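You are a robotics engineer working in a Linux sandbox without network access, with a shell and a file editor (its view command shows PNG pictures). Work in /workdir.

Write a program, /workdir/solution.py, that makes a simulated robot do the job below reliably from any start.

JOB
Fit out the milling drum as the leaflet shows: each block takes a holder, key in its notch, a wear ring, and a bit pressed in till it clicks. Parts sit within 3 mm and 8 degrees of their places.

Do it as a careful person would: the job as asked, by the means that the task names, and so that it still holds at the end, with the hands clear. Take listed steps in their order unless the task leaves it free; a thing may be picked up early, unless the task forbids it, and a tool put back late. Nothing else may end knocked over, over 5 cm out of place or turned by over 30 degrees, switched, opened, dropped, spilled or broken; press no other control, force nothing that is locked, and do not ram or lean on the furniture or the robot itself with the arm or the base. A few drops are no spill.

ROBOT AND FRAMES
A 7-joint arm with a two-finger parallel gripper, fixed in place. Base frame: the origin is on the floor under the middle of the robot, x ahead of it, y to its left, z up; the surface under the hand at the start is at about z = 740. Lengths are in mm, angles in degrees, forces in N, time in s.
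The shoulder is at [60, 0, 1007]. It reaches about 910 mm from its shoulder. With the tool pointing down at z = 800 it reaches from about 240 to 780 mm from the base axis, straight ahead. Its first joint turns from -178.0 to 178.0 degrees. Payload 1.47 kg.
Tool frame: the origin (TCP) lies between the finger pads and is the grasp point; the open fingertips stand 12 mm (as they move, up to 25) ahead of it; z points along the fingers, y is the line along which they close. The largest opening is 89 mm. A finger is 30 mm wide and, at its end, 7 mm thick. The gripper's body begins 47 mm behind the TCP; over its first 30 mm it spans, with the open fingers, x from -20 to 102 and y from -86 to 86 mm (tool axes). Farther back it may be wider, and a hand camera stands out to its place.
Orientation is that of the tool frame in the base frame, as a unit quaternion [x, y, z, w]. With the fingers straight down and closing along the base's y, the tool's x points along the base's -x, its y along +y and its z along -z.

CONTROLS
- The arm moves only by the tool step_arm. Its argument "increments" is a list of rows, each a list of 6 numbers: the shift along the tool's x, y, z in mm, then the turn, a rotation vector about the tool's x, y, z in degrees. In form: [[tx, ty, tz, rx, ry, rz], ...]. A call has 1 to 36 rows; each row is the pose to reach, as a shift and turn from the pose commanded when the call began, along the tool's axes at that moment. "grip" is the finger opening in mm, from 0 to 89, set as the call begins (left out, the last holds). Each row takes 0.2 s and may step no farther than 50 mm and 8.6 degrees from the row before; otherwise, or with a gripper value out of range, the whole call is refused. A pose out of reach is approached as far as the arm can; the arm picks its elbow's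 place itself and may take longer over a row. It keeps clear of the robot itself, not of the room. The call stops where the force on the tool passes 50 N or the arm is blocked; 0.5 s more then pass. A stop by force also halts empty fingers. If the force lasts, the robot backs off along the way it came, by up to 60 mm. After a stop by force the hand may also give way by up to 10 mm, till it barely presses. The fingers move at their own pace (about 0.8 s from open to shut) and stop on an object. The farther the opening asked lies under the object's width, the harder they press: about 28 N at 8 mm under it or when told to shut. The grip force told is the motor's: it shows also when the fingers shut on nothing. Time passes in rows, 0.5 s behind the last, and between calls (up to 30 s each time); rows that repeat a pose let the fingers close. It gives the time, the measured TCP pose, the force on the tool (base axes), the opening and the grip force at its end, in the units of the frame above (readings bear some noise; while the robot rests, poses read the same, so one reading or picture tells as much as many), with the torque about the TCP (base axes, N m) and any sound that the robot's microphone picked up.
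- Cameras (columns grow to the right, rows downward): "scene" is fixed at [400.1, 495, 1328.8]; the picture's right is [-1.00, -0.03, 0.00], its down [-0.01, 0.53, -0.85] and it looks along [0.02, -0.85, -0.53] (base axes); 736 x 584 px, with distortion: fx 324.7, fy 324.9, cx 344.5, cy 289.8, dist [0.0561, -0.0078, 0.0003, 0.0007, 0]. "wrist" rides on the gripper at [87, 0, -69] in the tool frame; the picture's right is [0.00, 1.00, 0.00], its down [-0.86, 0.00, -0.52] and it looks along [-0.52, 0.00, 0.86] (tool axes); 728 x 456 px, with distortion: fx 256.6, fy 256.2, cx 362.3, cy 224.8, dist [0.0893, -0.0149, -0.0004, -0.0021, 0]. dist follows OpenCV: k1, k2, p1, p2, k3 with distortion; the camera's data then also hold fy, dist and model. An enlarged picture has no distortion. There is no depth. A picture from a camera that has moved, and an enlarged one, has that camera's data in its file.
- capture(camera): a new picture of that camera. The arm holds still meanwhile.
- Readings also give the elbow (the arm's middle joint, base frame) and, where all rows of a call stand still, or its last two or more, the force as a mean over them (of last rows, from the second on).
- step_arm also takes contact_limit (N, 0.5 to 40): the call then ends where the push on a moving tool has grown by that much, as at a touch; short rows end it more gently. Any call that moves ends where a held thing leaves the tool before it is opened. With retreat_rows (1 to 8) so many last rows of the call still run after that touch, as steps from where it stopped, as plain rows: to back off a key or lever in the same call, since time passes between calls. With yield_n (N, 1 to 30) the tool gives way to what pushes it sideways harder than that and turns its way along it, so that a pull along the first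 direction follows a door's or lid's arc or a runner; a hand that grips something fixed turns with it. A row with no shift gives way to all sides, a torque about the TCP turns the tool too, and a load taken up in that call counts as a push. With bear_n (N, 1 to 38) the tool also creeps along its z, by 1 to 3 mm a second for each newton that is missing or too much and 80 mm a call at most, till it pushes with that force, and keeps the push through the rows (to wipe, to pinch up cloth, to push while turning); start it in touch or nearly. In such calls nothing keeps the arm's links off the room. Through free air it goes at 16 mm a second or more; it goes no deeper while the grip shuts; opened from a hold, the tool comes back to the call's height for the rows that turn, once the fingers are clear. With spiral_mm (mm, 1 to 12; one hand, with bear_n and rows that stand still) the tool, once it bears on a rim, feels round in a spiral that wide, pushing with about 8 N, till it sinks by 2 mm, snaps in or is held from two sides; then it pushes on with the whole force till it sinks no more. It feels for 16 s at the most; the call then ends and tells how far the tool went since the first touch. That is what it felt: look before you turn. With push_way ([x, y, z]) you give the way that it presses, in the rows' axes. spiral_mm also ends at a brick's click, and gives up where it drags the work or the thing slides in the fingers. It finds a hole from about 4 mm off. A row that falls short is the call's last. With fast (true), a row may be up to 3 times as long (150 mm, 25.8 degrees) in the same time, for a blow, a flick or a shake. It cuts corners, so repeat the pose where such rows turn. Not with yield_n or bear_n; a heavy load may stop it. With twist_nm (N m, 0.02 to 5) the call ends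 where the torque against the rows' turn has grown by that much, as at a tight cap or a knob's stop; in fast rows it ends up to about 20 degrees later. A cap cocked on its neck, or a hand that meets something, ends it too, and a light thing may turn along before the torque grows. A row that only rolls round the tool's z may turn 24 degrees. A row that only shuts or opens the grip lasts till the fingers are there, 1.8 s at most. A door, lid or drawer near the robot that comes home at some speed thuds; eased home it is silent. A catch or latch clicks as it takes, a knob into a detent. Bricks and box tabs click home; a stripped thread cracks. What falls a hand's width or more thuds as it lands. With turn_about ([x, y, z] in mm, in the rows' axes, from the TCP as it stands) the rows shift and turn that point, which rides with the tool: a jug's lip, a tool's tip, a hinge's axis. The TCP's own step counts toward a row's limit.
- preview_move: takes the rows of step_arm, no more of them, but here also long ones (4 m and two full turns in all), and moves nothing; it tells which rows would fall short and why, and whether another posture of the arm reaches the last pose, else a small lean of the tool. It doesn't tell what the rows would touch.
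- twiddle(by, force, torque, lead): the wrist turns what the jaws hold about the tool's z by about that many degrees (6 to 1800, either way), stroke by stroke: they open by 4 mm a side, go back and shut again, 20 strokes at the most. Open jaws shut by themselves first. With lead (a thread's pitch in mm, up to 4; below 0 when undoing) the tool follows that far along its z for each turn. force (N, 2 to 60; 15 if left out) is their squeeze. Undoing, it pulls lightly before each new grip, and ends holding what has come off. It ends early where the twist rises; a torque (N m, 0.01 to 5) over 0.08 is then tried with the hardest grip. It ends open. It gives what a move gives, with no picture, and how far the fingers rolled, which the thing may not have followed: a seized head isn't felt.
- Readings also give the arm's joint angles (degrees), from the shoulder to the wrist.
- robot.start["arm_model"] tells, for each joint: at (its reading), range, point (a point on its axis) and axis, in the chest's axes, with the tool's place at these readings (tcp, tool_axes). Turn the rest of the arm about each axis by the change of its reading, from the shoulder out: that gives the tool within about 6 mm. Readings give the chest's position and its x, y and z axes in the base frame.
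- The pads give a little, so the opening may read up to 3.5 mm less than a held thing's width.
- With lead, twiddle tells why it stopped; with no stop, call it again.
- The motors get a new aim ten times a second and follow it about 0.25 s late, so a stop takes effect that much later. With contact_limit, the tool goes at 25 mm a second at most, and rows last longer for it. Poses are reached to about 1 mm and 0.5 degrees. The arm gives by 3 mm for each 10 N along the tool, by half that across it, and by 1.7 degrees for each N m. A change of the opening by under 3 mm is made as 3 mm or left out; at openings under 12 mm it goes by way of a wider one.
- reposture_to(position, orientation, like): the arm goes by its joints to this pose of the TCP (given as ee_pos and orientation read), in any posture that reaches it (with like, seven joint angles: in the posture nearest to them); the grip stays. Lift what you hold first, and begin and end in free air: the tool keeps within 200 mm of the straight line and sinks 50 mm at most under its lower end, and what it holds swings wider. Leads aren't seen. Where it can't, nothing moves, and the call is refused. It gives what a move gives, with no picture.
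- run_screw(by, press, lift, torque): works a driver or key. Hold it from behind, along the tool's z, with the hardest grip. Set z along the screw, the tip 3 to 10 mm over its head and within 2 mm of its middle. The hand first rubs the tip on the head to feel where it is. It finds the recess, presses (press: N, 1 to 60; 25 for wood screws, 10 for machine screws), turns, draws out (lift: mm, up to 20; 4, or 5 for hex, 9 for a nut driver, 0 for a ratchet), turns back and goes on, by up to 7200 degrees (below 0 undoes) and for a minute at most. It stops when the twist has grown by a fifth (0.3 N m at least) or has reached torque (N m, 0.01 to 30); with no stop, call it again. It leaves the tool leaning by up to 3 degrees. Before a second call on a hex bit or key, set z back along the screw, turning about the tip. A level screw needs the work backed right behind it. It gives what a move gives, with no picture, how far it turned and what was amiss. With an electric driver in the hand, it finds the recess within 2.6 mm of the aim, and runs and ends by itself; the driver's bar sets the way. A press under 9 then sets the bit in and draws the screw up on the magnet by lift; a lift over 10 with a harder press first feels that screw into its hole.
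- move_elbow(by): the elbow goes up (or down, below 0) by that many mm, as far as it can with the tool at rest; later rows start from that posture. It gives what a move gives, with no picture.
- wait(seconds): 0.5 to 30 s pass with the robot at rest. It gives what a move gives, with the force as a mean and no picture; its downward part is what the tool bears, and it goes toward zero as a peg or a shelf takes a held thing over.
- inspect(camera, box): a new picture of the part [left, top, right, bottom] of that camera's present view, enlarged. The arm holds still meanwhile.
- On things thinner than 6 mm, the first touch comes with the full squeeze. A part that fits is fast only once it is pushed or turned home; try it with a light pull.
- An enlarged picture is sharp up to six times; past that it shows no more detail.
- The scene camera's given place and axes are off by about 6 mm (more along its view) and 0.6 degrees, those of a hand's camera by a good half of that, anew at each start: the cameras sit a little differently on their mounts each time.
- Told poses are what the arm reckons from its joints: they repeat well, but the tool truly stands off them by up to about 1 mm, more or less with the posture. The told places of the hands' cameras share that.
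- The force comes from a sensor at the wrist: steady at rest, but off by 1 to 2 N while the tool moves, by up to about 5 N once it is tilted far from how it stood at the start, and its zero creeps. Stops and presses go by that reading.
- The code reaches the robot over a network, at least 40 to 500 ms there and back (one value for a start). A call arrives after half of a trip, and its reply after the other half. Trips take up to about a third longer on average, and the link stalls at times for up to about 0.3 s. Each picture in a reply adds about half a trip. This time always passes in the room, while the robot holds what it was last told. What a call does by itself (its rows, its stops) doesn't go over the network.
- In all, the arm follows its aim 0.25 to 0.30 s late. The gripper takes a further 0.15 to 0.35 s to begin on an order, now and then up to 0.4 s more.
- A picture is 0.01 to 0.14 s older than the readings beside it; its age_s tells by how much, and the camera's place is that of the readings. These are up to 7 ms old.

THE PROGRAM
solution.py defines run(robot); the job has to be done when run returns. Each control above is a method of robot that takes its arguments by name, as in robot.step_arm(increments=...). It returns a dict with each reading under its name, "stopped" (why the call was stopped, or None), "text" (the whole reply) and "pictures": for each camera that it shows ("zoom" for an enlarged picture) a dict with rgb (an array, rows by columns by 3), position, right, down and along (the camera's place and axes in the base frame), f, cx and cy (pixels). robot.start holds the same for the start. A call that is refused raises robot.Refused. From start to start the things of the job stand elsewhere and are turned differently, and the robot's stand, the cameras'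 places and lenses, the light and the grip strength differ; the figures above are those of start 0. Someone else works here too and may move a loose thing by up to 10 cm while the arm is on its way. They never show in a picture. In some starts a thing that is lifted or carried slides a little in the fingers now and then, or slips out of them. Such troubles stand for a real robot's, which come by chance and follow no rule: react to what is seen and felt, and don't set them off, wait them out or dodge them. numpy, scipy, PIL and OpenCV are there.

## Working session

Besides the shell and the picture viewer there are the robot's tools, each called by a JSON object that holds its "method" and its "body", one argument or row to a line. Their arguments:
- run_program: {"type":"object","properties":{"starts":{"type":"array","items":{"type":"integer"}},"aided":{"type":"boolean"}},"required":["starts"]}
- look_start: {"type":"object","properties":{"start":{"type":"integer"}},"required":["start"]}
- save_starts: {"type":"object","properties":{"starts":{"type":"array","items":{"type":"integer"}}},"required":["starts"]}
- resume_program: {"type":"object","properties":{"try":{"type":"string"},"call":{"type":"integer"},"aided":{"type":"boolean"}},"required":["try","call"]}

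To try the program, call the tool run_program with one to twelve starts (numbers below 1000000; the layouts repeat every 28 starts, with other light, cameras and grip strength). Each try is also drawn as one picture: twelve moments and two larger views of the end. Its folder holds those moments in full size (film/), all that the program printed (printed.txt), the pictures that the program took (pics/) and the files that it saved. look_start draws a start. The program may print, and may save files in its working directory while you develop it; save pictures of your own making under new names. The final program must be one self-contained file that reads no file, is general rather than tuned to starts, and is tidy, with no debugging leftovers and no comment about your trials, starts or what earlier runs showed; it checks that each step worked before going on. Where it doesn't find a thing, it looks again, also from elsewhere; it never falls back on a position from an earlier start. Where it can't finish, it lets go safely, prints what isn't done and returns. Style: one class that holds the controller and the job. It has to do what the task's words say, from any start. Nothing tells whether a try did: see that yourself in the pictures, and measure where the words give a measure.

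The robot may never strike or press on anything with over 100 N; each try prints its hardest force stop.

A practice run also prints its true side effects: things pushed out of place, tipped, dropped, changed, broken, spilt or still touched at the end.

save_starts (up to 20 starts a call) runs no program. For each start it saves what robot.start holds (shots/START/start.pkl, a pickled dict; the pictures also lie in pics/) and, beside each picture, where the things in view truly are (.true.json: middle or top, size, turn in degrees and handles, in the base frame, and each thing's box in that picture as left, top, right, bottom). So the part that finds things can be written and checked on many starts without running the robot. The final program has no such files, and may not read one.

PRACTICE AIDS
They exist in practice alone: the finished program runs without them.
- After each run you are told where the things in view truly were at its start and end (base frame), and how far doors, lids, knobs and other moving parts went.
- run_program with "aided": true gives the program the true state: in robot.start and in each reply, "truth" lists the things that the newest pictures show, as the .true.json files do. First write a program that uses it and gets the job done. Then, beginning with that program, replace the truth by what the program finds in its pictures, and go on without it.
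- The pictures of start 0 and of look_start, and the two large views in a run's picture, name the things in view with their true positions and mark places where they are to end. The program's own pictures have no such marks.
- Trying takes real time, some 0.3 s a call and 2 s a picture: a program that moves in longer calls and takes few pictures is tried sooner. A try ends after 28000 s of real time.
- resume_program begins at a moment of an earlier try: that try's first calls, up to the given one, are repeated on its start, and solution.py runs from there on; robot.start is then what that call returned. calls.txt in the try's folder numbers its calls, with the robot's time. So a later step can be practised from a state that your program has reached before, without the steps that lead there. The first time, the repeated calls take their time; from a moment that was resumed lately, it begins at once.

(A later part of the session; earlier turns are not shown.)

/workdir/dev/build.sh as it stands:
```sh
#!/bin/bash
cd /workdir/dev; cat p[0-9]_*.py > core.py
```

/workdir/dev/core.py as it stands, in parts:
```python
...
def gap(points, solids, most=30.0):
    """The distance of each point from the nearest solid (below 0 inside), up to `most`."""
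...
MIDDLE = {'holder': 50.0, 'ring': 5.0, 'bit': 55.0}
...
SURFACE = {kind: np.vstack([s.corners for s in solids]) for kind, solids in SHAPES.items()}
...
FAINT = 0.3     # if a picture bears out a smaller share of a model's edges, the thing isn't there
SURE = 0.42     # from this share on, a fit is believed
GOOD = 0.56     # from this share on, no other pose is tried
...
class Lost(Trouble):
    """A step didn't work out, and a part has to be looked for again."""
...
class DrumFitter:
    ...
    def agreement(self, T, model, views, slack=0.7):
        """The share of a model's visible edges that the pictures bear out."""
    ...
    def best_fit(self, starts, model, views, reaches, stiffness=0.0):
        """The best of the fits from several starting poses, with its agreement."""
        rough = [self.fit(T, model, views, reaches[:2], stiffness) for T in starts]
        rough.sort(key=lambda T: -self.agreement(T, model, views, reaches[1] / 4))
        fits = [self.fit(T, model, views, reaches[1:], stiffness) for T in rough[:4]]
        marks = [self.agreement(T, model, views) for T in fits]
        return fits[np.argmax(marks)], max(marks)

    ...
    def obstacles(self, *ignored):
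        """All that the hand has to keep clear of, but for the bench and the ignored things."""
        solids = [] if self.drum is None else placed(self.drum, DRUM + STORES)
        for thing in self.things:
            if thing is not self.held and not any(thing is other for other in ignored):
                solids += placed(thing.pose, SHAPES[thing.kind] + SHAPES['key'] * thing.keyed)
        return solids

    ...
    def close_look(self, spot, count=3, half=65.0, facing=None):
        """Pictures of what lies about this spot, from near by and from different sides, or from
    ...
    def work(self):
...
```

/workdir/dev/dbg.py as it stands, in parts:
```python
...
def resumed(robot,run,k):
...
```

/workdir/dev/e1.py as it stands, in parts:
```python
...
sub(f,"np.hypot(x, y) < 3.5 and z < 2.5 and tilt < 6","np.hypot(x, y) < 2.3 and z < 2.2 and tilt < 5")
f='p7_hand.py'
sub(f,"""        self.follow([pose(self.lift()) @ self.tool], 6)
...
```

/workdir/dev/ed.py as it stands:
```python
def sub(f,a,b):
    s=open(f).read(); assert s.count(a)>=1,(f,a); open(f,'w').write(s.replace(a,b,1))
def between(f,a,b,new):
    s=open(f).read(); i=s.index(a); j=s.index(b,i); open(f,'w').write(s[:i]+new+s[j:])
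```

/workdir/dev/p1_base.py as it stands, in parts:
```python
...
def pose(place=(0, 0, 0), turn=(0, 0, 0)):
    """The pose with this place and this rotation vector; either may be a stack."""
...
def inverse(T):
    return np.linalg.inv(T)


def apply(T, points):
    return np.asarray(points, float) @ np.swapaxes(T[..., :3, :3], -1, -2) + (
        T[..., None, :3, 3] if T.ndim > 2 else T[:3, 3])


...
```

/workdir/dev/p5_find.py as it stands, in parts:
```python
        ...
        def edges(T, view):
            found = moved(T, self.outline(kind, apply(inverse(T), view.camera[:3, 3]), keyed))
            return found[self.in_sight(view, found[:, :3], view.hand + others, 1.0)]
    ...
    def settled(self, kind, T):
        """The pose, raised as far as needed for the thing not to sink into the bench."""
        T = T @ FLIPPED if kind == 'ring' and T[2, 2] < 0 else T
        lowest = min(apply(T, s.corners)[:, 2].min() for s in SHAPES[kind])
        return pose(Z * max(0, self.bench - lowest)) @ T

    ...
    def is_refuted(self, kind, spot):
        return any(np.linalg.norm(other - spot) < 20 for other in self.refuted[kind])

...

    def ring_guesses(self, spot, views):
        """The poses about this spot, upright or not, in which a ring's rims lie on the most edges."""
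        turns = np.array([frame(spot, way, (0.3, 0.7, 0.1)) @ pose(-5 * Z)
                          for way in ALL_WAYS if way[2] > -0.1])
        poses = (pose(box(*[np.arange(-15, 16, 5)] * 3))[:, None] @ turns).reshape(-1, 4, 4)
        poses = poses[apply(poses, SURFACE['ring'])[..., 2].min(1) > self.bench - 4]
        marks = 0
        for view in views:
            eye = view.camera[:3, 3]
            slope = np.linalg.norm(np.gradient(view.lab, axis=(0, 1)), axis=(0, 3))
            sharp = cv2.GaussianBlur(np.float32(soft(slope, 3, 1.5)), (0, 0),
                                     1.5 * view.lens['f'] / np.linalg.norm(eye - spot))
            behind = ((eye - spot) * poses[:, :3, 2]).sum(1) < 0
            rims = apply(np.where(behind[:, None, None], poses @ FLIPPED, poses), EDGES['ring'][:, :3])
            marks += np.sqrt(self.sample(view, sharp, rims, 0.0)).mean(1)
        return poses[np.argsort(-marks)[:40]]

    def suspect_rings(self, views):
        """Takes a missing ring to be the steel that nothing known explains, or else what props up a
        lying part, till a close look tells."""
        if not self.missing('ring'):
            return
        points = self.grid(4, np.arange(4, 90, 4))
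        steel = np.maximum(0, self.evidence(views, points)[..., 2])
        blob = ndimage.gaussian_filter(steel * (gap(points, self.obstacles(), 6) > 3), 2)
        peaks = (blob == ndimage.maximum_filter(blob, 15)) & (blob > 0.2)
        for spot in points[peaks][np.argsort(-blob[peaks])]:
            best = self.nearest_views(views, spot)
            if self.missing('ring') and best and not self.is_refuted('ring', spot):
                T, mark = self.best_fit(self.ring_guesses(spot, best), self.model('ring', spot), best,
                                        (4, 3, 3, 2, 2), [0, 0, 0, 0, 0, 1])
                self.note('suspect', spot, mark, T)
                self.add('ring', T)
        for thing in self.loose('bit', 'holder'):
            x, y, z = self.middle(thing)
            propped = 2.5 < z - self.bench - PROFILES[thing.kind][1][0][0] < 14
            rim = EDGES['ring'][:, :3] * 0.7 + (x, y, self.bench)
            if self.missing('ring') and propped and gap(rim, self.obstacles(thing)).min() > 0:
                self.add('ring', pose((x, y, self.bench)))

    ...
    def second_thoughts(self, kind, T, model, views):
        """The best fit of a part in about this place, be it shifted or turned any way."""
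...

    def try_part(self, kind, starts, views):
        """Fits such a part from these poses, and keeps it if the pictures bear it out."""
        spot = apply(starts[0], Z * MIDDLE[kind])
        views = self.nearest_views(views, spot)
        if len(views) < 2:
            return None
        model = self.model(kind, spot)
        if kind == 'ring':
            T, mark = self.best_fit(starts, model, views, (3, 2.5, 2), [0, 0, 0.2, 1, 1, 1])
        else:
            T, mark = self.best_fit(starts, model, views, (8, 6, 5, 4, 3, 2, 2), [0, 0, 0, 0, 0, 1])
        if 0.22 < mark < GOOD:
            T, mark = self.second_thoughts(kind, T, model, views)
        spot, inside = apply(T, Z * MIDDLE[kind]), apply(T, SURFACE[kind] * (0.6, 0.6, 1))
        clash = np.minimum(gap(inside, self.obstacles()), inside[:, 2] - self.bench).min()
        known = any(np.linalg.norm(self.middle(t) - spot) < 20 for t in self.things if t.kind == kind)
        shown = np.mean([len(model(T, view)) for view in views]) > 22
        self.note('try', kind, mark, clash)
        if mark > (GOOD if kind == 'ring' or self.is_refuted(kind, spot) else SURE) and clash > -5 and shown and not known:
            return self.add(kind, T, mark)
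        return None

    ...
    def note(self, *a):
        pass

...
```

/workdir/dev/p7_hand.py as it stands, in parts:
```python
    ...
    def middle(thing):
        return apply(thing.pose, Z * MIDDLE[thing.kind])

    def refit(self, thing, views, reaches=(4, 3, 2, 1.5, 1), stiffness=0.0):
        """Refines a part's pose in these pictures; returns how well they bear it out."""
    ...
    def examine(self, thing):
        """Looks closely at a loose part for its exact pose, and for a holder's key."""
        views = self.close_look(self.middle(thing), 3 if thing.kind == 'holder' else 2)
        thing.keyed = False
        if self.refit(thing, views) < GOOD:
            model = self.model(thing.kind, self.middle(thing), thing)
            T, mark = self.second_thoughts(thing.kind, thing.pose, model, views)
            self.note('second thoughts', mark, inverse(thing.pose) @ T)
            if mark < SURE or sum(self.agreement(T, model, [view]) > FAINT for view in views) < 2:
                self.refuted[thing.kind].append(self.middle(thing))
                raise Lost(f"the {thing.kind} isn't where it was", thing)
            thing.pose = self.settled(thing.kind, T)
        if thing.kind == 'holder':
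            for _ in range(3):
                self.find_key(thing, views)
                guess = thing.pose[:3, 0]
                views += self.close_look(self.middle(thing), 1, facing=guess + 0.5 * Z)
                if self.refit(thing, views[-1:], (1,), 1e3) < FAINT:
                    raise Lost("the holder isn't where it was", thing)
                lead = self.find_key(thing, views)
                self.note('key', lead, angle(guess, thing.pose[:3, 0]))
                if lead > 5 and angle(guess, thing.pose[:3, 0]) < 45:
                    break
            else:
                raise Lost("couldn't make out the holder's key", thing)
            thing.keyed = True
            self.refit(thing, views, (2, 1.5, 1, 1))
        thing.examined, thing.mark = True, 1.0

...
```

View /workdir/view/a.png

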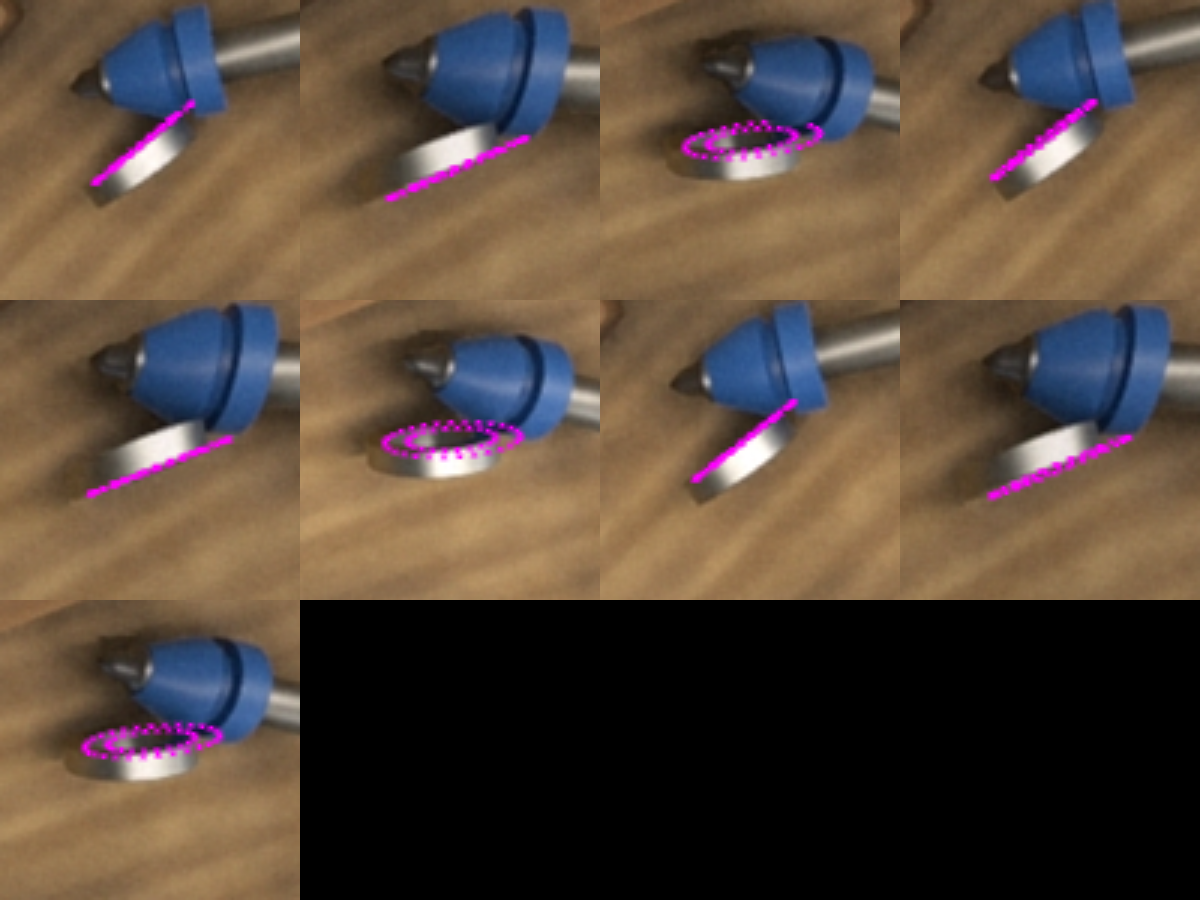

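```bash
cd /workdir/dev; cat > e2.py <<'E'
from ed import *
between('p7_hand.py',"        views = self.close_look(self.middle(thing), 3 if","        if thing.kind == 'holder':\n            for _ in range(3):",'''        kind, spot = thing.kind, self.middle(thing)
        on_rim = kind == 'ring' and thing.pose[2, 2] < 0.8
        views = self.close_look(spot, 3 if kind == 'holder' else 2,
                                facing=thing.pose[:3, 2] if on_rim else None)
        thing.keyed = False
        if self.refit(thing, views) < GOOD:
            model = self.model(kind, spot, thing)
            T, mark = (self.any_ring(spot, model, views) if kind == 'ring'
                       else self.second_thoughts(kind, thing.pose, model, views))
            self.note('second thoughts', mark, inverse(thing.pose) @ T)
            showing = sum(self.agreement(T, model, [view]) > FAINT for view in views)
            if mark < SURE or showing < 2 or self.clashes(kind, T, thing):
                self.refuted[kind].append(spot)
                raise Lost(f"the {kind} isn't where it was", thing)
            thing.pose = self.settled(kind, T)
''')
sub('p5_find.py','''    def ring_guesses(self, spot, views):
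        """The poses about this spot, upright or not, in which a ring's rims lie on the most edges."""''','''    def any_ring(self, spot, model, views):
        """The best fit of a ring about this spot, be it flat, leaning or on its rim."""''')
sub('p5_find.py',"        return poses[np.argsort(-marks)[:40]]\n","""        return self.best_fit(poses[np.argsort(-marks)[:40]], model, views, (4, 3, 3, 2, 2, 1.5),
                             [0, 0, 0, 0, 0, 1])
""")
sub('p5_find.py',"""                T, mark = self.best_fit(self.ring_guesses(spot, best), self.model('ring', spot), best,
                                        (4, 3, 3, 2, 2), [0, 0, 0, 0, 0, 1])
""","""                T, mark = self.any_ring(spot, self.model('ring', spot), best)
""")
sub('p5_find.py',"""        spot, inside = apply(T, Z * MIDDLE[kind]), apply(T, SURFACE[kind] * (0.6, 0.6, 1))
        clash = np.minimum(gap(inside, self.obstacles()), inside[:, 2] - self.bench).min()
""","""        spot = apply(T, Z * MIDDLE[kind])
""")
sub('p5_find.py',"        self.note('try', kind, mark, clash)\n","")
sub('p5_find.py',"""        if mark > (GOOD if kind == 'ring' or self.is_refuted(kind, spot) else SURE) and clash > -5 and shown and not known:
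""","""        needed = GOOD if kind == 'ring' or self.is_refuted(kind, spot) else SURE
        if mark > needed and shown and not known and not self.clashes(kind, T):
            self.note('try', kind, mark, spot.round())
""")
sub('p5_find.py',"    def try_part(",'''    def clashes(self, kind, T, *ignored):
        """Whether a part in this pose would stick in the bench or in something else."""
        inside = apply(T, SURFACE[kind] * (0.6, 0.6, 1))
        return np.minimum(gap(inside, self.obstacles(*ignored)), inside[:, 2] - self.bench).min() < -5

    def try_part(''')
E
python3 e2.py; ./build.sh; sed -n 305,320p ../runs/027_start26/calls.txt
cat > ../solution.py <<'E'
import sys; sys.path.insert(0,'/workdir/dev')
from dbg import *
def run(robot):
    J=resumed(robot,'027_start26',74)
    J.sound_up_to='ring'
    J.work()
E
```

```text
305 621.6 s step_arm
306 623.6 s step_arm
307 625.8 s step_arm
308 626.9 s step_arm
309 628.3 s reposture_to
310 629.7 s reposture_to
311 629.7 s inspect
312 631.0 s reposture_to
313 631.0 s inspect
314 632.3 s reposture_to
315 632.4 s inspect
316 634.0 s reposture_to
317 634.1 s inspect
318 651.0 s reposture_to
319 652.4 s reposture_to
320 652.5 s inspect
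```

{"method": "resume_program", "body": {
  "try": "027_start26",
  "call": 318
}}

```text
start 26: the program ran to its end; ended at 1175 s after 328 calls; force stops 0; side effects: none; picture: runs/034_start26/film.png
truly, at the start (base frame, mm): bit holder middle [145.0, 638.0, 781.0], turned -109.0 degrees; wear ring middle [663.0, 54.0, 745.0], turned -36.0 degrees; bit holder middle [257.0, 425.0, 781.0], turned 149.0 degrees; wear ring middle [492.0, 163.0, 745.0], turned 8.0 degrees; bit holder middle [136.0, 476.0, 781.0], turned 118.0 degrees; wear ring middle [836.0, 20.0, 745.0], turned 75.0 degrees; bit holder middle [81.0, 554.0, 781.0], turned -123.0 degrees; wear ring middle [636.0, 174.0, 745.0], turned -7.0 degrees; cutter bit middle [738.0, -10.0, 759.0], turned 100.0 degrees; cutter bit middle [684.0, 190.0, 759.0], turned -44.0 degrees; cutter bit middle [572.0, -18.0, 759.0], turned 168.0 degrees; cutter bit middle [654.0, 414.0, 759.0], turned -78.0 degrees; holder block middle [230.0, 562.0, 758.0], turned -45.0 degrees
truly, at the end (base frame, mm): bit holder middle [452.0, 367.0, 874.0], turned -46.0 degrees; wear ring middle [525.0, 327.0, 904.0], turned -65.0 degrees; bit holder middle [616.0, 304.0, 852.0], turned -44.0 degrees; wear ring middle [609.0, 298.0, 892.0], turned 69.0 degrees; bit holder middle [534.0, 336.0, 865.0], turned -46.0 degrees; wear ring middle [440.0, 355.0, 911.0], turned -101.0 degrees; bit holder middle [369.0, 398.0, 879.0], turned -45.0 degrees; wear ring middle [355.0, 383.0, 914.0], turned 93.0 degrees; cutter bit middle [608.0, 297.0, 901.0], turned -48.0 degrees; cutter bit middle [351.0, 379.0, 922.0], turned -21.0 degrees; cutter bit middle [523.0, 325.0, 913.0], turned -76.0 degrees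; cutter bit middle [437.0, 352.0, 919.0], turned 93.0 degrees; bit block middle [761.0, 145.0, 760.0], turned -45.0 degrees; leaflet middle [711.0, 612.0, 873.0], turned -52.0 degrees
Setback: had to look for a ring.
Setback: the bit slipped out of the fingers.
The drum is fitted out.
```

```bash
cd /workdir/dev; python3 s.py 034 | cut -c1-170; head -24 ../runs/034_start26/log.txt | cut -c1-150
```

```text
# 034_start26
[20 v10] refit bit 0.25 [-2.9 -1.6 0.5][-4.4 0.6 -0. ]
[20 v10] !!! had to look for a ring
   ( 25 [25 v12] plan fit ring at [670. 194. 740.] tilt 1 cost 1.7 pitch 8 w44 goal [357. 385. 911.] 0.8 )
[38 v14] seat 0.65 [0.4 0.2 0. ][0. 0. 0.] 78
[40 v14] in [0.1 0.1 2.2][-0.2 -0.2 0.1] [-0.8, -1.2, 0.0]
[41 v14] on [-0. 0.3 2.1][-0. 0.1 0.2] [-0.2, -0.4, -0.4]
   ( 66 [66 v21] plan fit bit at [746. -58. 759.] tilt 90 cost 2.2 pitch 60 w38 goal [617. 307. 855.] 1.0 )
[79 v23] seat 0.75 [-0.1 -0.1 0.1][-0. -0. -0.] 116
[81 v23] in [-0.9 0.4 22.9][-0.1 0.2 0.3] [0.6, 0.3, -6.6]
[82 v23] push [-0.9 0.8 6.7][1.1 0.8 0.2] 4.40 [-3.7, -2.7, 10.1] False
   ( 108 [108 v26] plan fit bit at [619. -28. 759.] tilt 89 cost 4.8 pitch 60 w38 goal [536. 338. 868.] 0.9 )
[119 v28] seat 0.75 [-0.4 -0.3 0.3][-0. -0. -0.] 109
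[122 v28] push [-0.9 0.5 7.3][0.7 -0.5 0.5] 8.46 [-7.4, -4.0, 7.4] False
   ( 149 [149 v31] plan fit bit at [644. 462. 758.] tilt 89 cost 5.4 pitch 75 w38 goal [453. 369. 877.] 0.9 )
[161 v33] seat 0.63 [0.1 -0. -0.2][0. -0. -0.] 83
[164 v33] push [-0.3 0.3 15.8][-0.1 0.5 -0.5] 16.81 [-6.6, -4.7, 8.5] False
[193 v36] plan shift bit at [796. 276. 758.] tilt 89 cost 9.7 pitch 75 w19 goal [680. -3. 758.] 0.0
   ( 220 [220 v40] plan fit bit at [681. -3. 758.] tilt 89 cost 2.2 pitch 90 w38 goal [371. 399. 882.] 0.8 )
[228] heard thud
[228] STOP the held thing left the tool; the commanded pose is now the measured one
[228 v41] !!! the bit slipped out of the fingers
[261 v51] plan roll bit at [659. 160. 759.] tilt 89 cost 5.3 pitch 0 [-24. -3. 0.]
[266 v52] bears [0.64 -0.23 -2.92] [-1.4, -0.5, 4.0]
[267 v52] shoved [-46. -6. -3.] [0.5, -0.3, 4.1] None
   ( 278 [278 v54] plan fit bit at [632. 156. 759.] tilt 89 cost 2.2 pitch 75 w38 goal [371. 399. 882.] 0.8 )
[291 v56] seat 0.71 [0.3 -0. 0.4][0. 0. 0.] 116
== state 0 ring 3 t=652
[20 v10] refit bit 0.25 [-2.9 -1.6  0.5][-4.4  0.6 -0. ]
[20 v10] refit bit 0.67 [0.7 0.9 0.8][-0.1  0.   0. ]
[20 v10] refit bit 0.72 [ 0.2 -0.7 -0.2][-0.2 -0.1 -0. ]
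[20 v10] refit bit 0.72 [-0.4  0.4  0.1][ 0.4  0.4 -0. ]
[20 v10] try bit 0.67 [748. 251. 758.]
[20 v10] try ring 0.89 [671. 194. 744.]
[20 v10] found [0, 0, 0]
[20 v10] !!! had to look for a ring
== state 20 ring 3 t=670
[25 v12] refit ring 0.83 [-0.8 -0.3  0.1][ 0.3 -1.   0. ]
== state 25 ring 3 t=683
[25 v12] plan fit ring at [670. 194. 740.] tilt 1 cost 1.7 pitch 8 w44 goal [357. 385. 911.] 0.8
[30 v13] refit ring 0.77 [0.1 0.3 0. ][-0.  0.  0.]
[31 v13] down [ 0.4 -0.4 -0. ][-0.2 -0.  -0. ] None
[32 v13] grip 43.90 44.00 [-0.3, -0.6, 0.2]
[33 v13] lift 43.90 [-0.2, -0.4, -0.5] None [ 0.  0. 30.]
[38 v14] in hand 0.79 [1.3 0.6 0.1][ 0.  -2.4  0. ]
[38 v14] seat 0.65 [0.4 0.2 0. ][0. 0. 0.] 78
[40 v14] in [0.1 0.1 2.2][-0.2 -0.2  0.1] [-0.8, -1.2, 0.0]
[41 v14] on [-0.   0.3  2.1][-0.   0.1  0.2] [-0.2, -0.4, -0.4]
[44 v15] refit ring 0.69 [ 0.5 -0.5 -0.4][-0.1  0.1 -0. ]
== state 44 bit 0 t=712
[50 v17] check ring 3 0.82 [ 1.  -0.  -0.3] 0.19
```

```bash
cd /workdir; ls; ls dev; wc -l dev/p*.py
```

```text
dev
pics
runs
shots
solution.py
start0
view
__pycache__
build.sh
cache
core.py
cover.py
dbg.py
e1.py
e2.py
ed.py
fit0.py
fit15.py
fitdrum.py
fitparts.py
grid.py
lib.py
m.py
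mk.py
mont.py
off.py
p1_base.py
p2_arm.py
p3_cam.py
p4_move.py
p5_find.py
p6_plan.py
p7_hand.py
p8_job.py
res.sh
s.py
t1.py
t10.py
t11.py
t12.py
t13.py
t14.py
t15.py
t16.py
t17.py
t18.py
t19.py
t2.py
t20.py
t21.py
t22.py
t23.py
t24.py
t25.py
t26.py
t27.py
t28.py
t29.py
t3.py
t30.py
t31.py
t32.py
t33.py
t34.py
t4.py
t5.py
t6.py
t7.py
t8.py
t9.py
top.py
tri.py
vv.py
x15.npy
x_drum.npy
   346 dev/p1_base.py
   142 dev/p2_arm.py
   180 dev/p3_cam.py
   255 dev/p4_move.py
   367 dev/p5_find.py
   311 dev/p6_plan.py
   373 dev/p7_hand.py
   165 dev/p8_job.py
  2139 total
```

```bash
cd /workdir; cat dev/mk.py; cat dev/build.sh; cat dev/s.py
```

```text
"""mk.py dev|final : writes /workdir/solution.py (final = core.py without the hooks)"""
import sys,re,os
os.system('/workdir/dev/build.sh')
if sys.argv[1]=='dev':
    open('/workdir/solution.py','w').write("import sys; sys.path.insert(0,'/workdir/dev')\nfrom dbg import *\ndef run(robot):\n    Rec(robot).work()\n")
else:
    s=open('/workdir/dev/core.py').read()
    s=re.sub(r"    def (note|show|checkpoint)\(self, \*a\):\n        pass\n\n?","",s)
    s=re.sub(r"^ *self\.(note|show|checkpoint)\(.*\)\n","",s,flags=re.M)
    s=s.rstrip()+"\n\n\ndef run(robot):\n    DrumFitter(robot).work()\n"
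    s=re.sub(r"\n\n\n(    #|    def )",r"\n\n\1",s)
    open(sys.argv[2] if sys.argv[2:] else '/workdir/solution.py','w').write(s)
#!/bin/bash
cd /workdir/dev; cat p[0-9]_*.py > core.py
"""anomaly summary: s.py RUN [start ...]"""
import sys,glob,re
import numpy as np
def nums(x): return [float(v) for v in re.findall(r'-?\d+\.?\d*',x)]
for d in sorted(glob.glob(f'/workdir/runs/{sys.argv[1]}_start*'),key=lambda d:int(d.split('start')[1])):
    if sys.argv[2:] and d.split('start')[1] not in sys.argv[2:]: continue
    print('#',d.split('/')[-1]); plan=plan0=''; st=''
    for l in open(d+'/log.txt'):
        l=re.sub(r'\[ +','[',re.sub(r' +',' ',l.rstrip())); w=l.split('] ',1)[-1]; n=nums(w); bad=False
        if l.startswith('=='): st=l.split()[2]; continue
        k=w.split()[0]
        if k=='plan': plan=plan0=l; bad=not w.startswith('plan fit') or float(re.search(r'cost (\S+)',w)[1])>7
        elif k=='try': bad=False
        elif k=='found': bad=any(n)
        elif k=='refit': bad=n[0]<0.45 or abs(np.array(n[1:4])).max()>3
        elif k=='key': bad=len(n)==2 and (n[0]<15 or n[1]>10)
        elif k=='down': bad='None' not in w
        elif k=='grip': bad=abs(n[0]-n[1])>1.5
        elif k=='lift': bad='None' not in w or np.hypot(n[1],n[2])>4
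        elif w.startswith('in hand'): bad=n[0]<0.6 or abs(np.array(n[1:])).max()>3
        elif k=='seat': bad=abs(np.array(n[1:])).max()>1.5
        elif k=='in': bad=not(-3<n[2]<1.2 or 'bit' in plan0 and n[2]<22)
        elif k=='push': bad='True' not in w
        elif k=='bear': bad=n[0]>25
        elif k=='heard': bad=w!='heard snap'
        elif k=='press': bad=False
        elif k=='check': bad=n[1]<0.6 or abs(np.array(n[2:5])).max()>1.8
        elif k=='lowered': bad=abs(n[2])>5 or 'None' in w
        else: bad=True
        if bad:
            if plan and plan!=l: print('   (',st,plan[:110],')')
            print(l[:150]); plan=''
```

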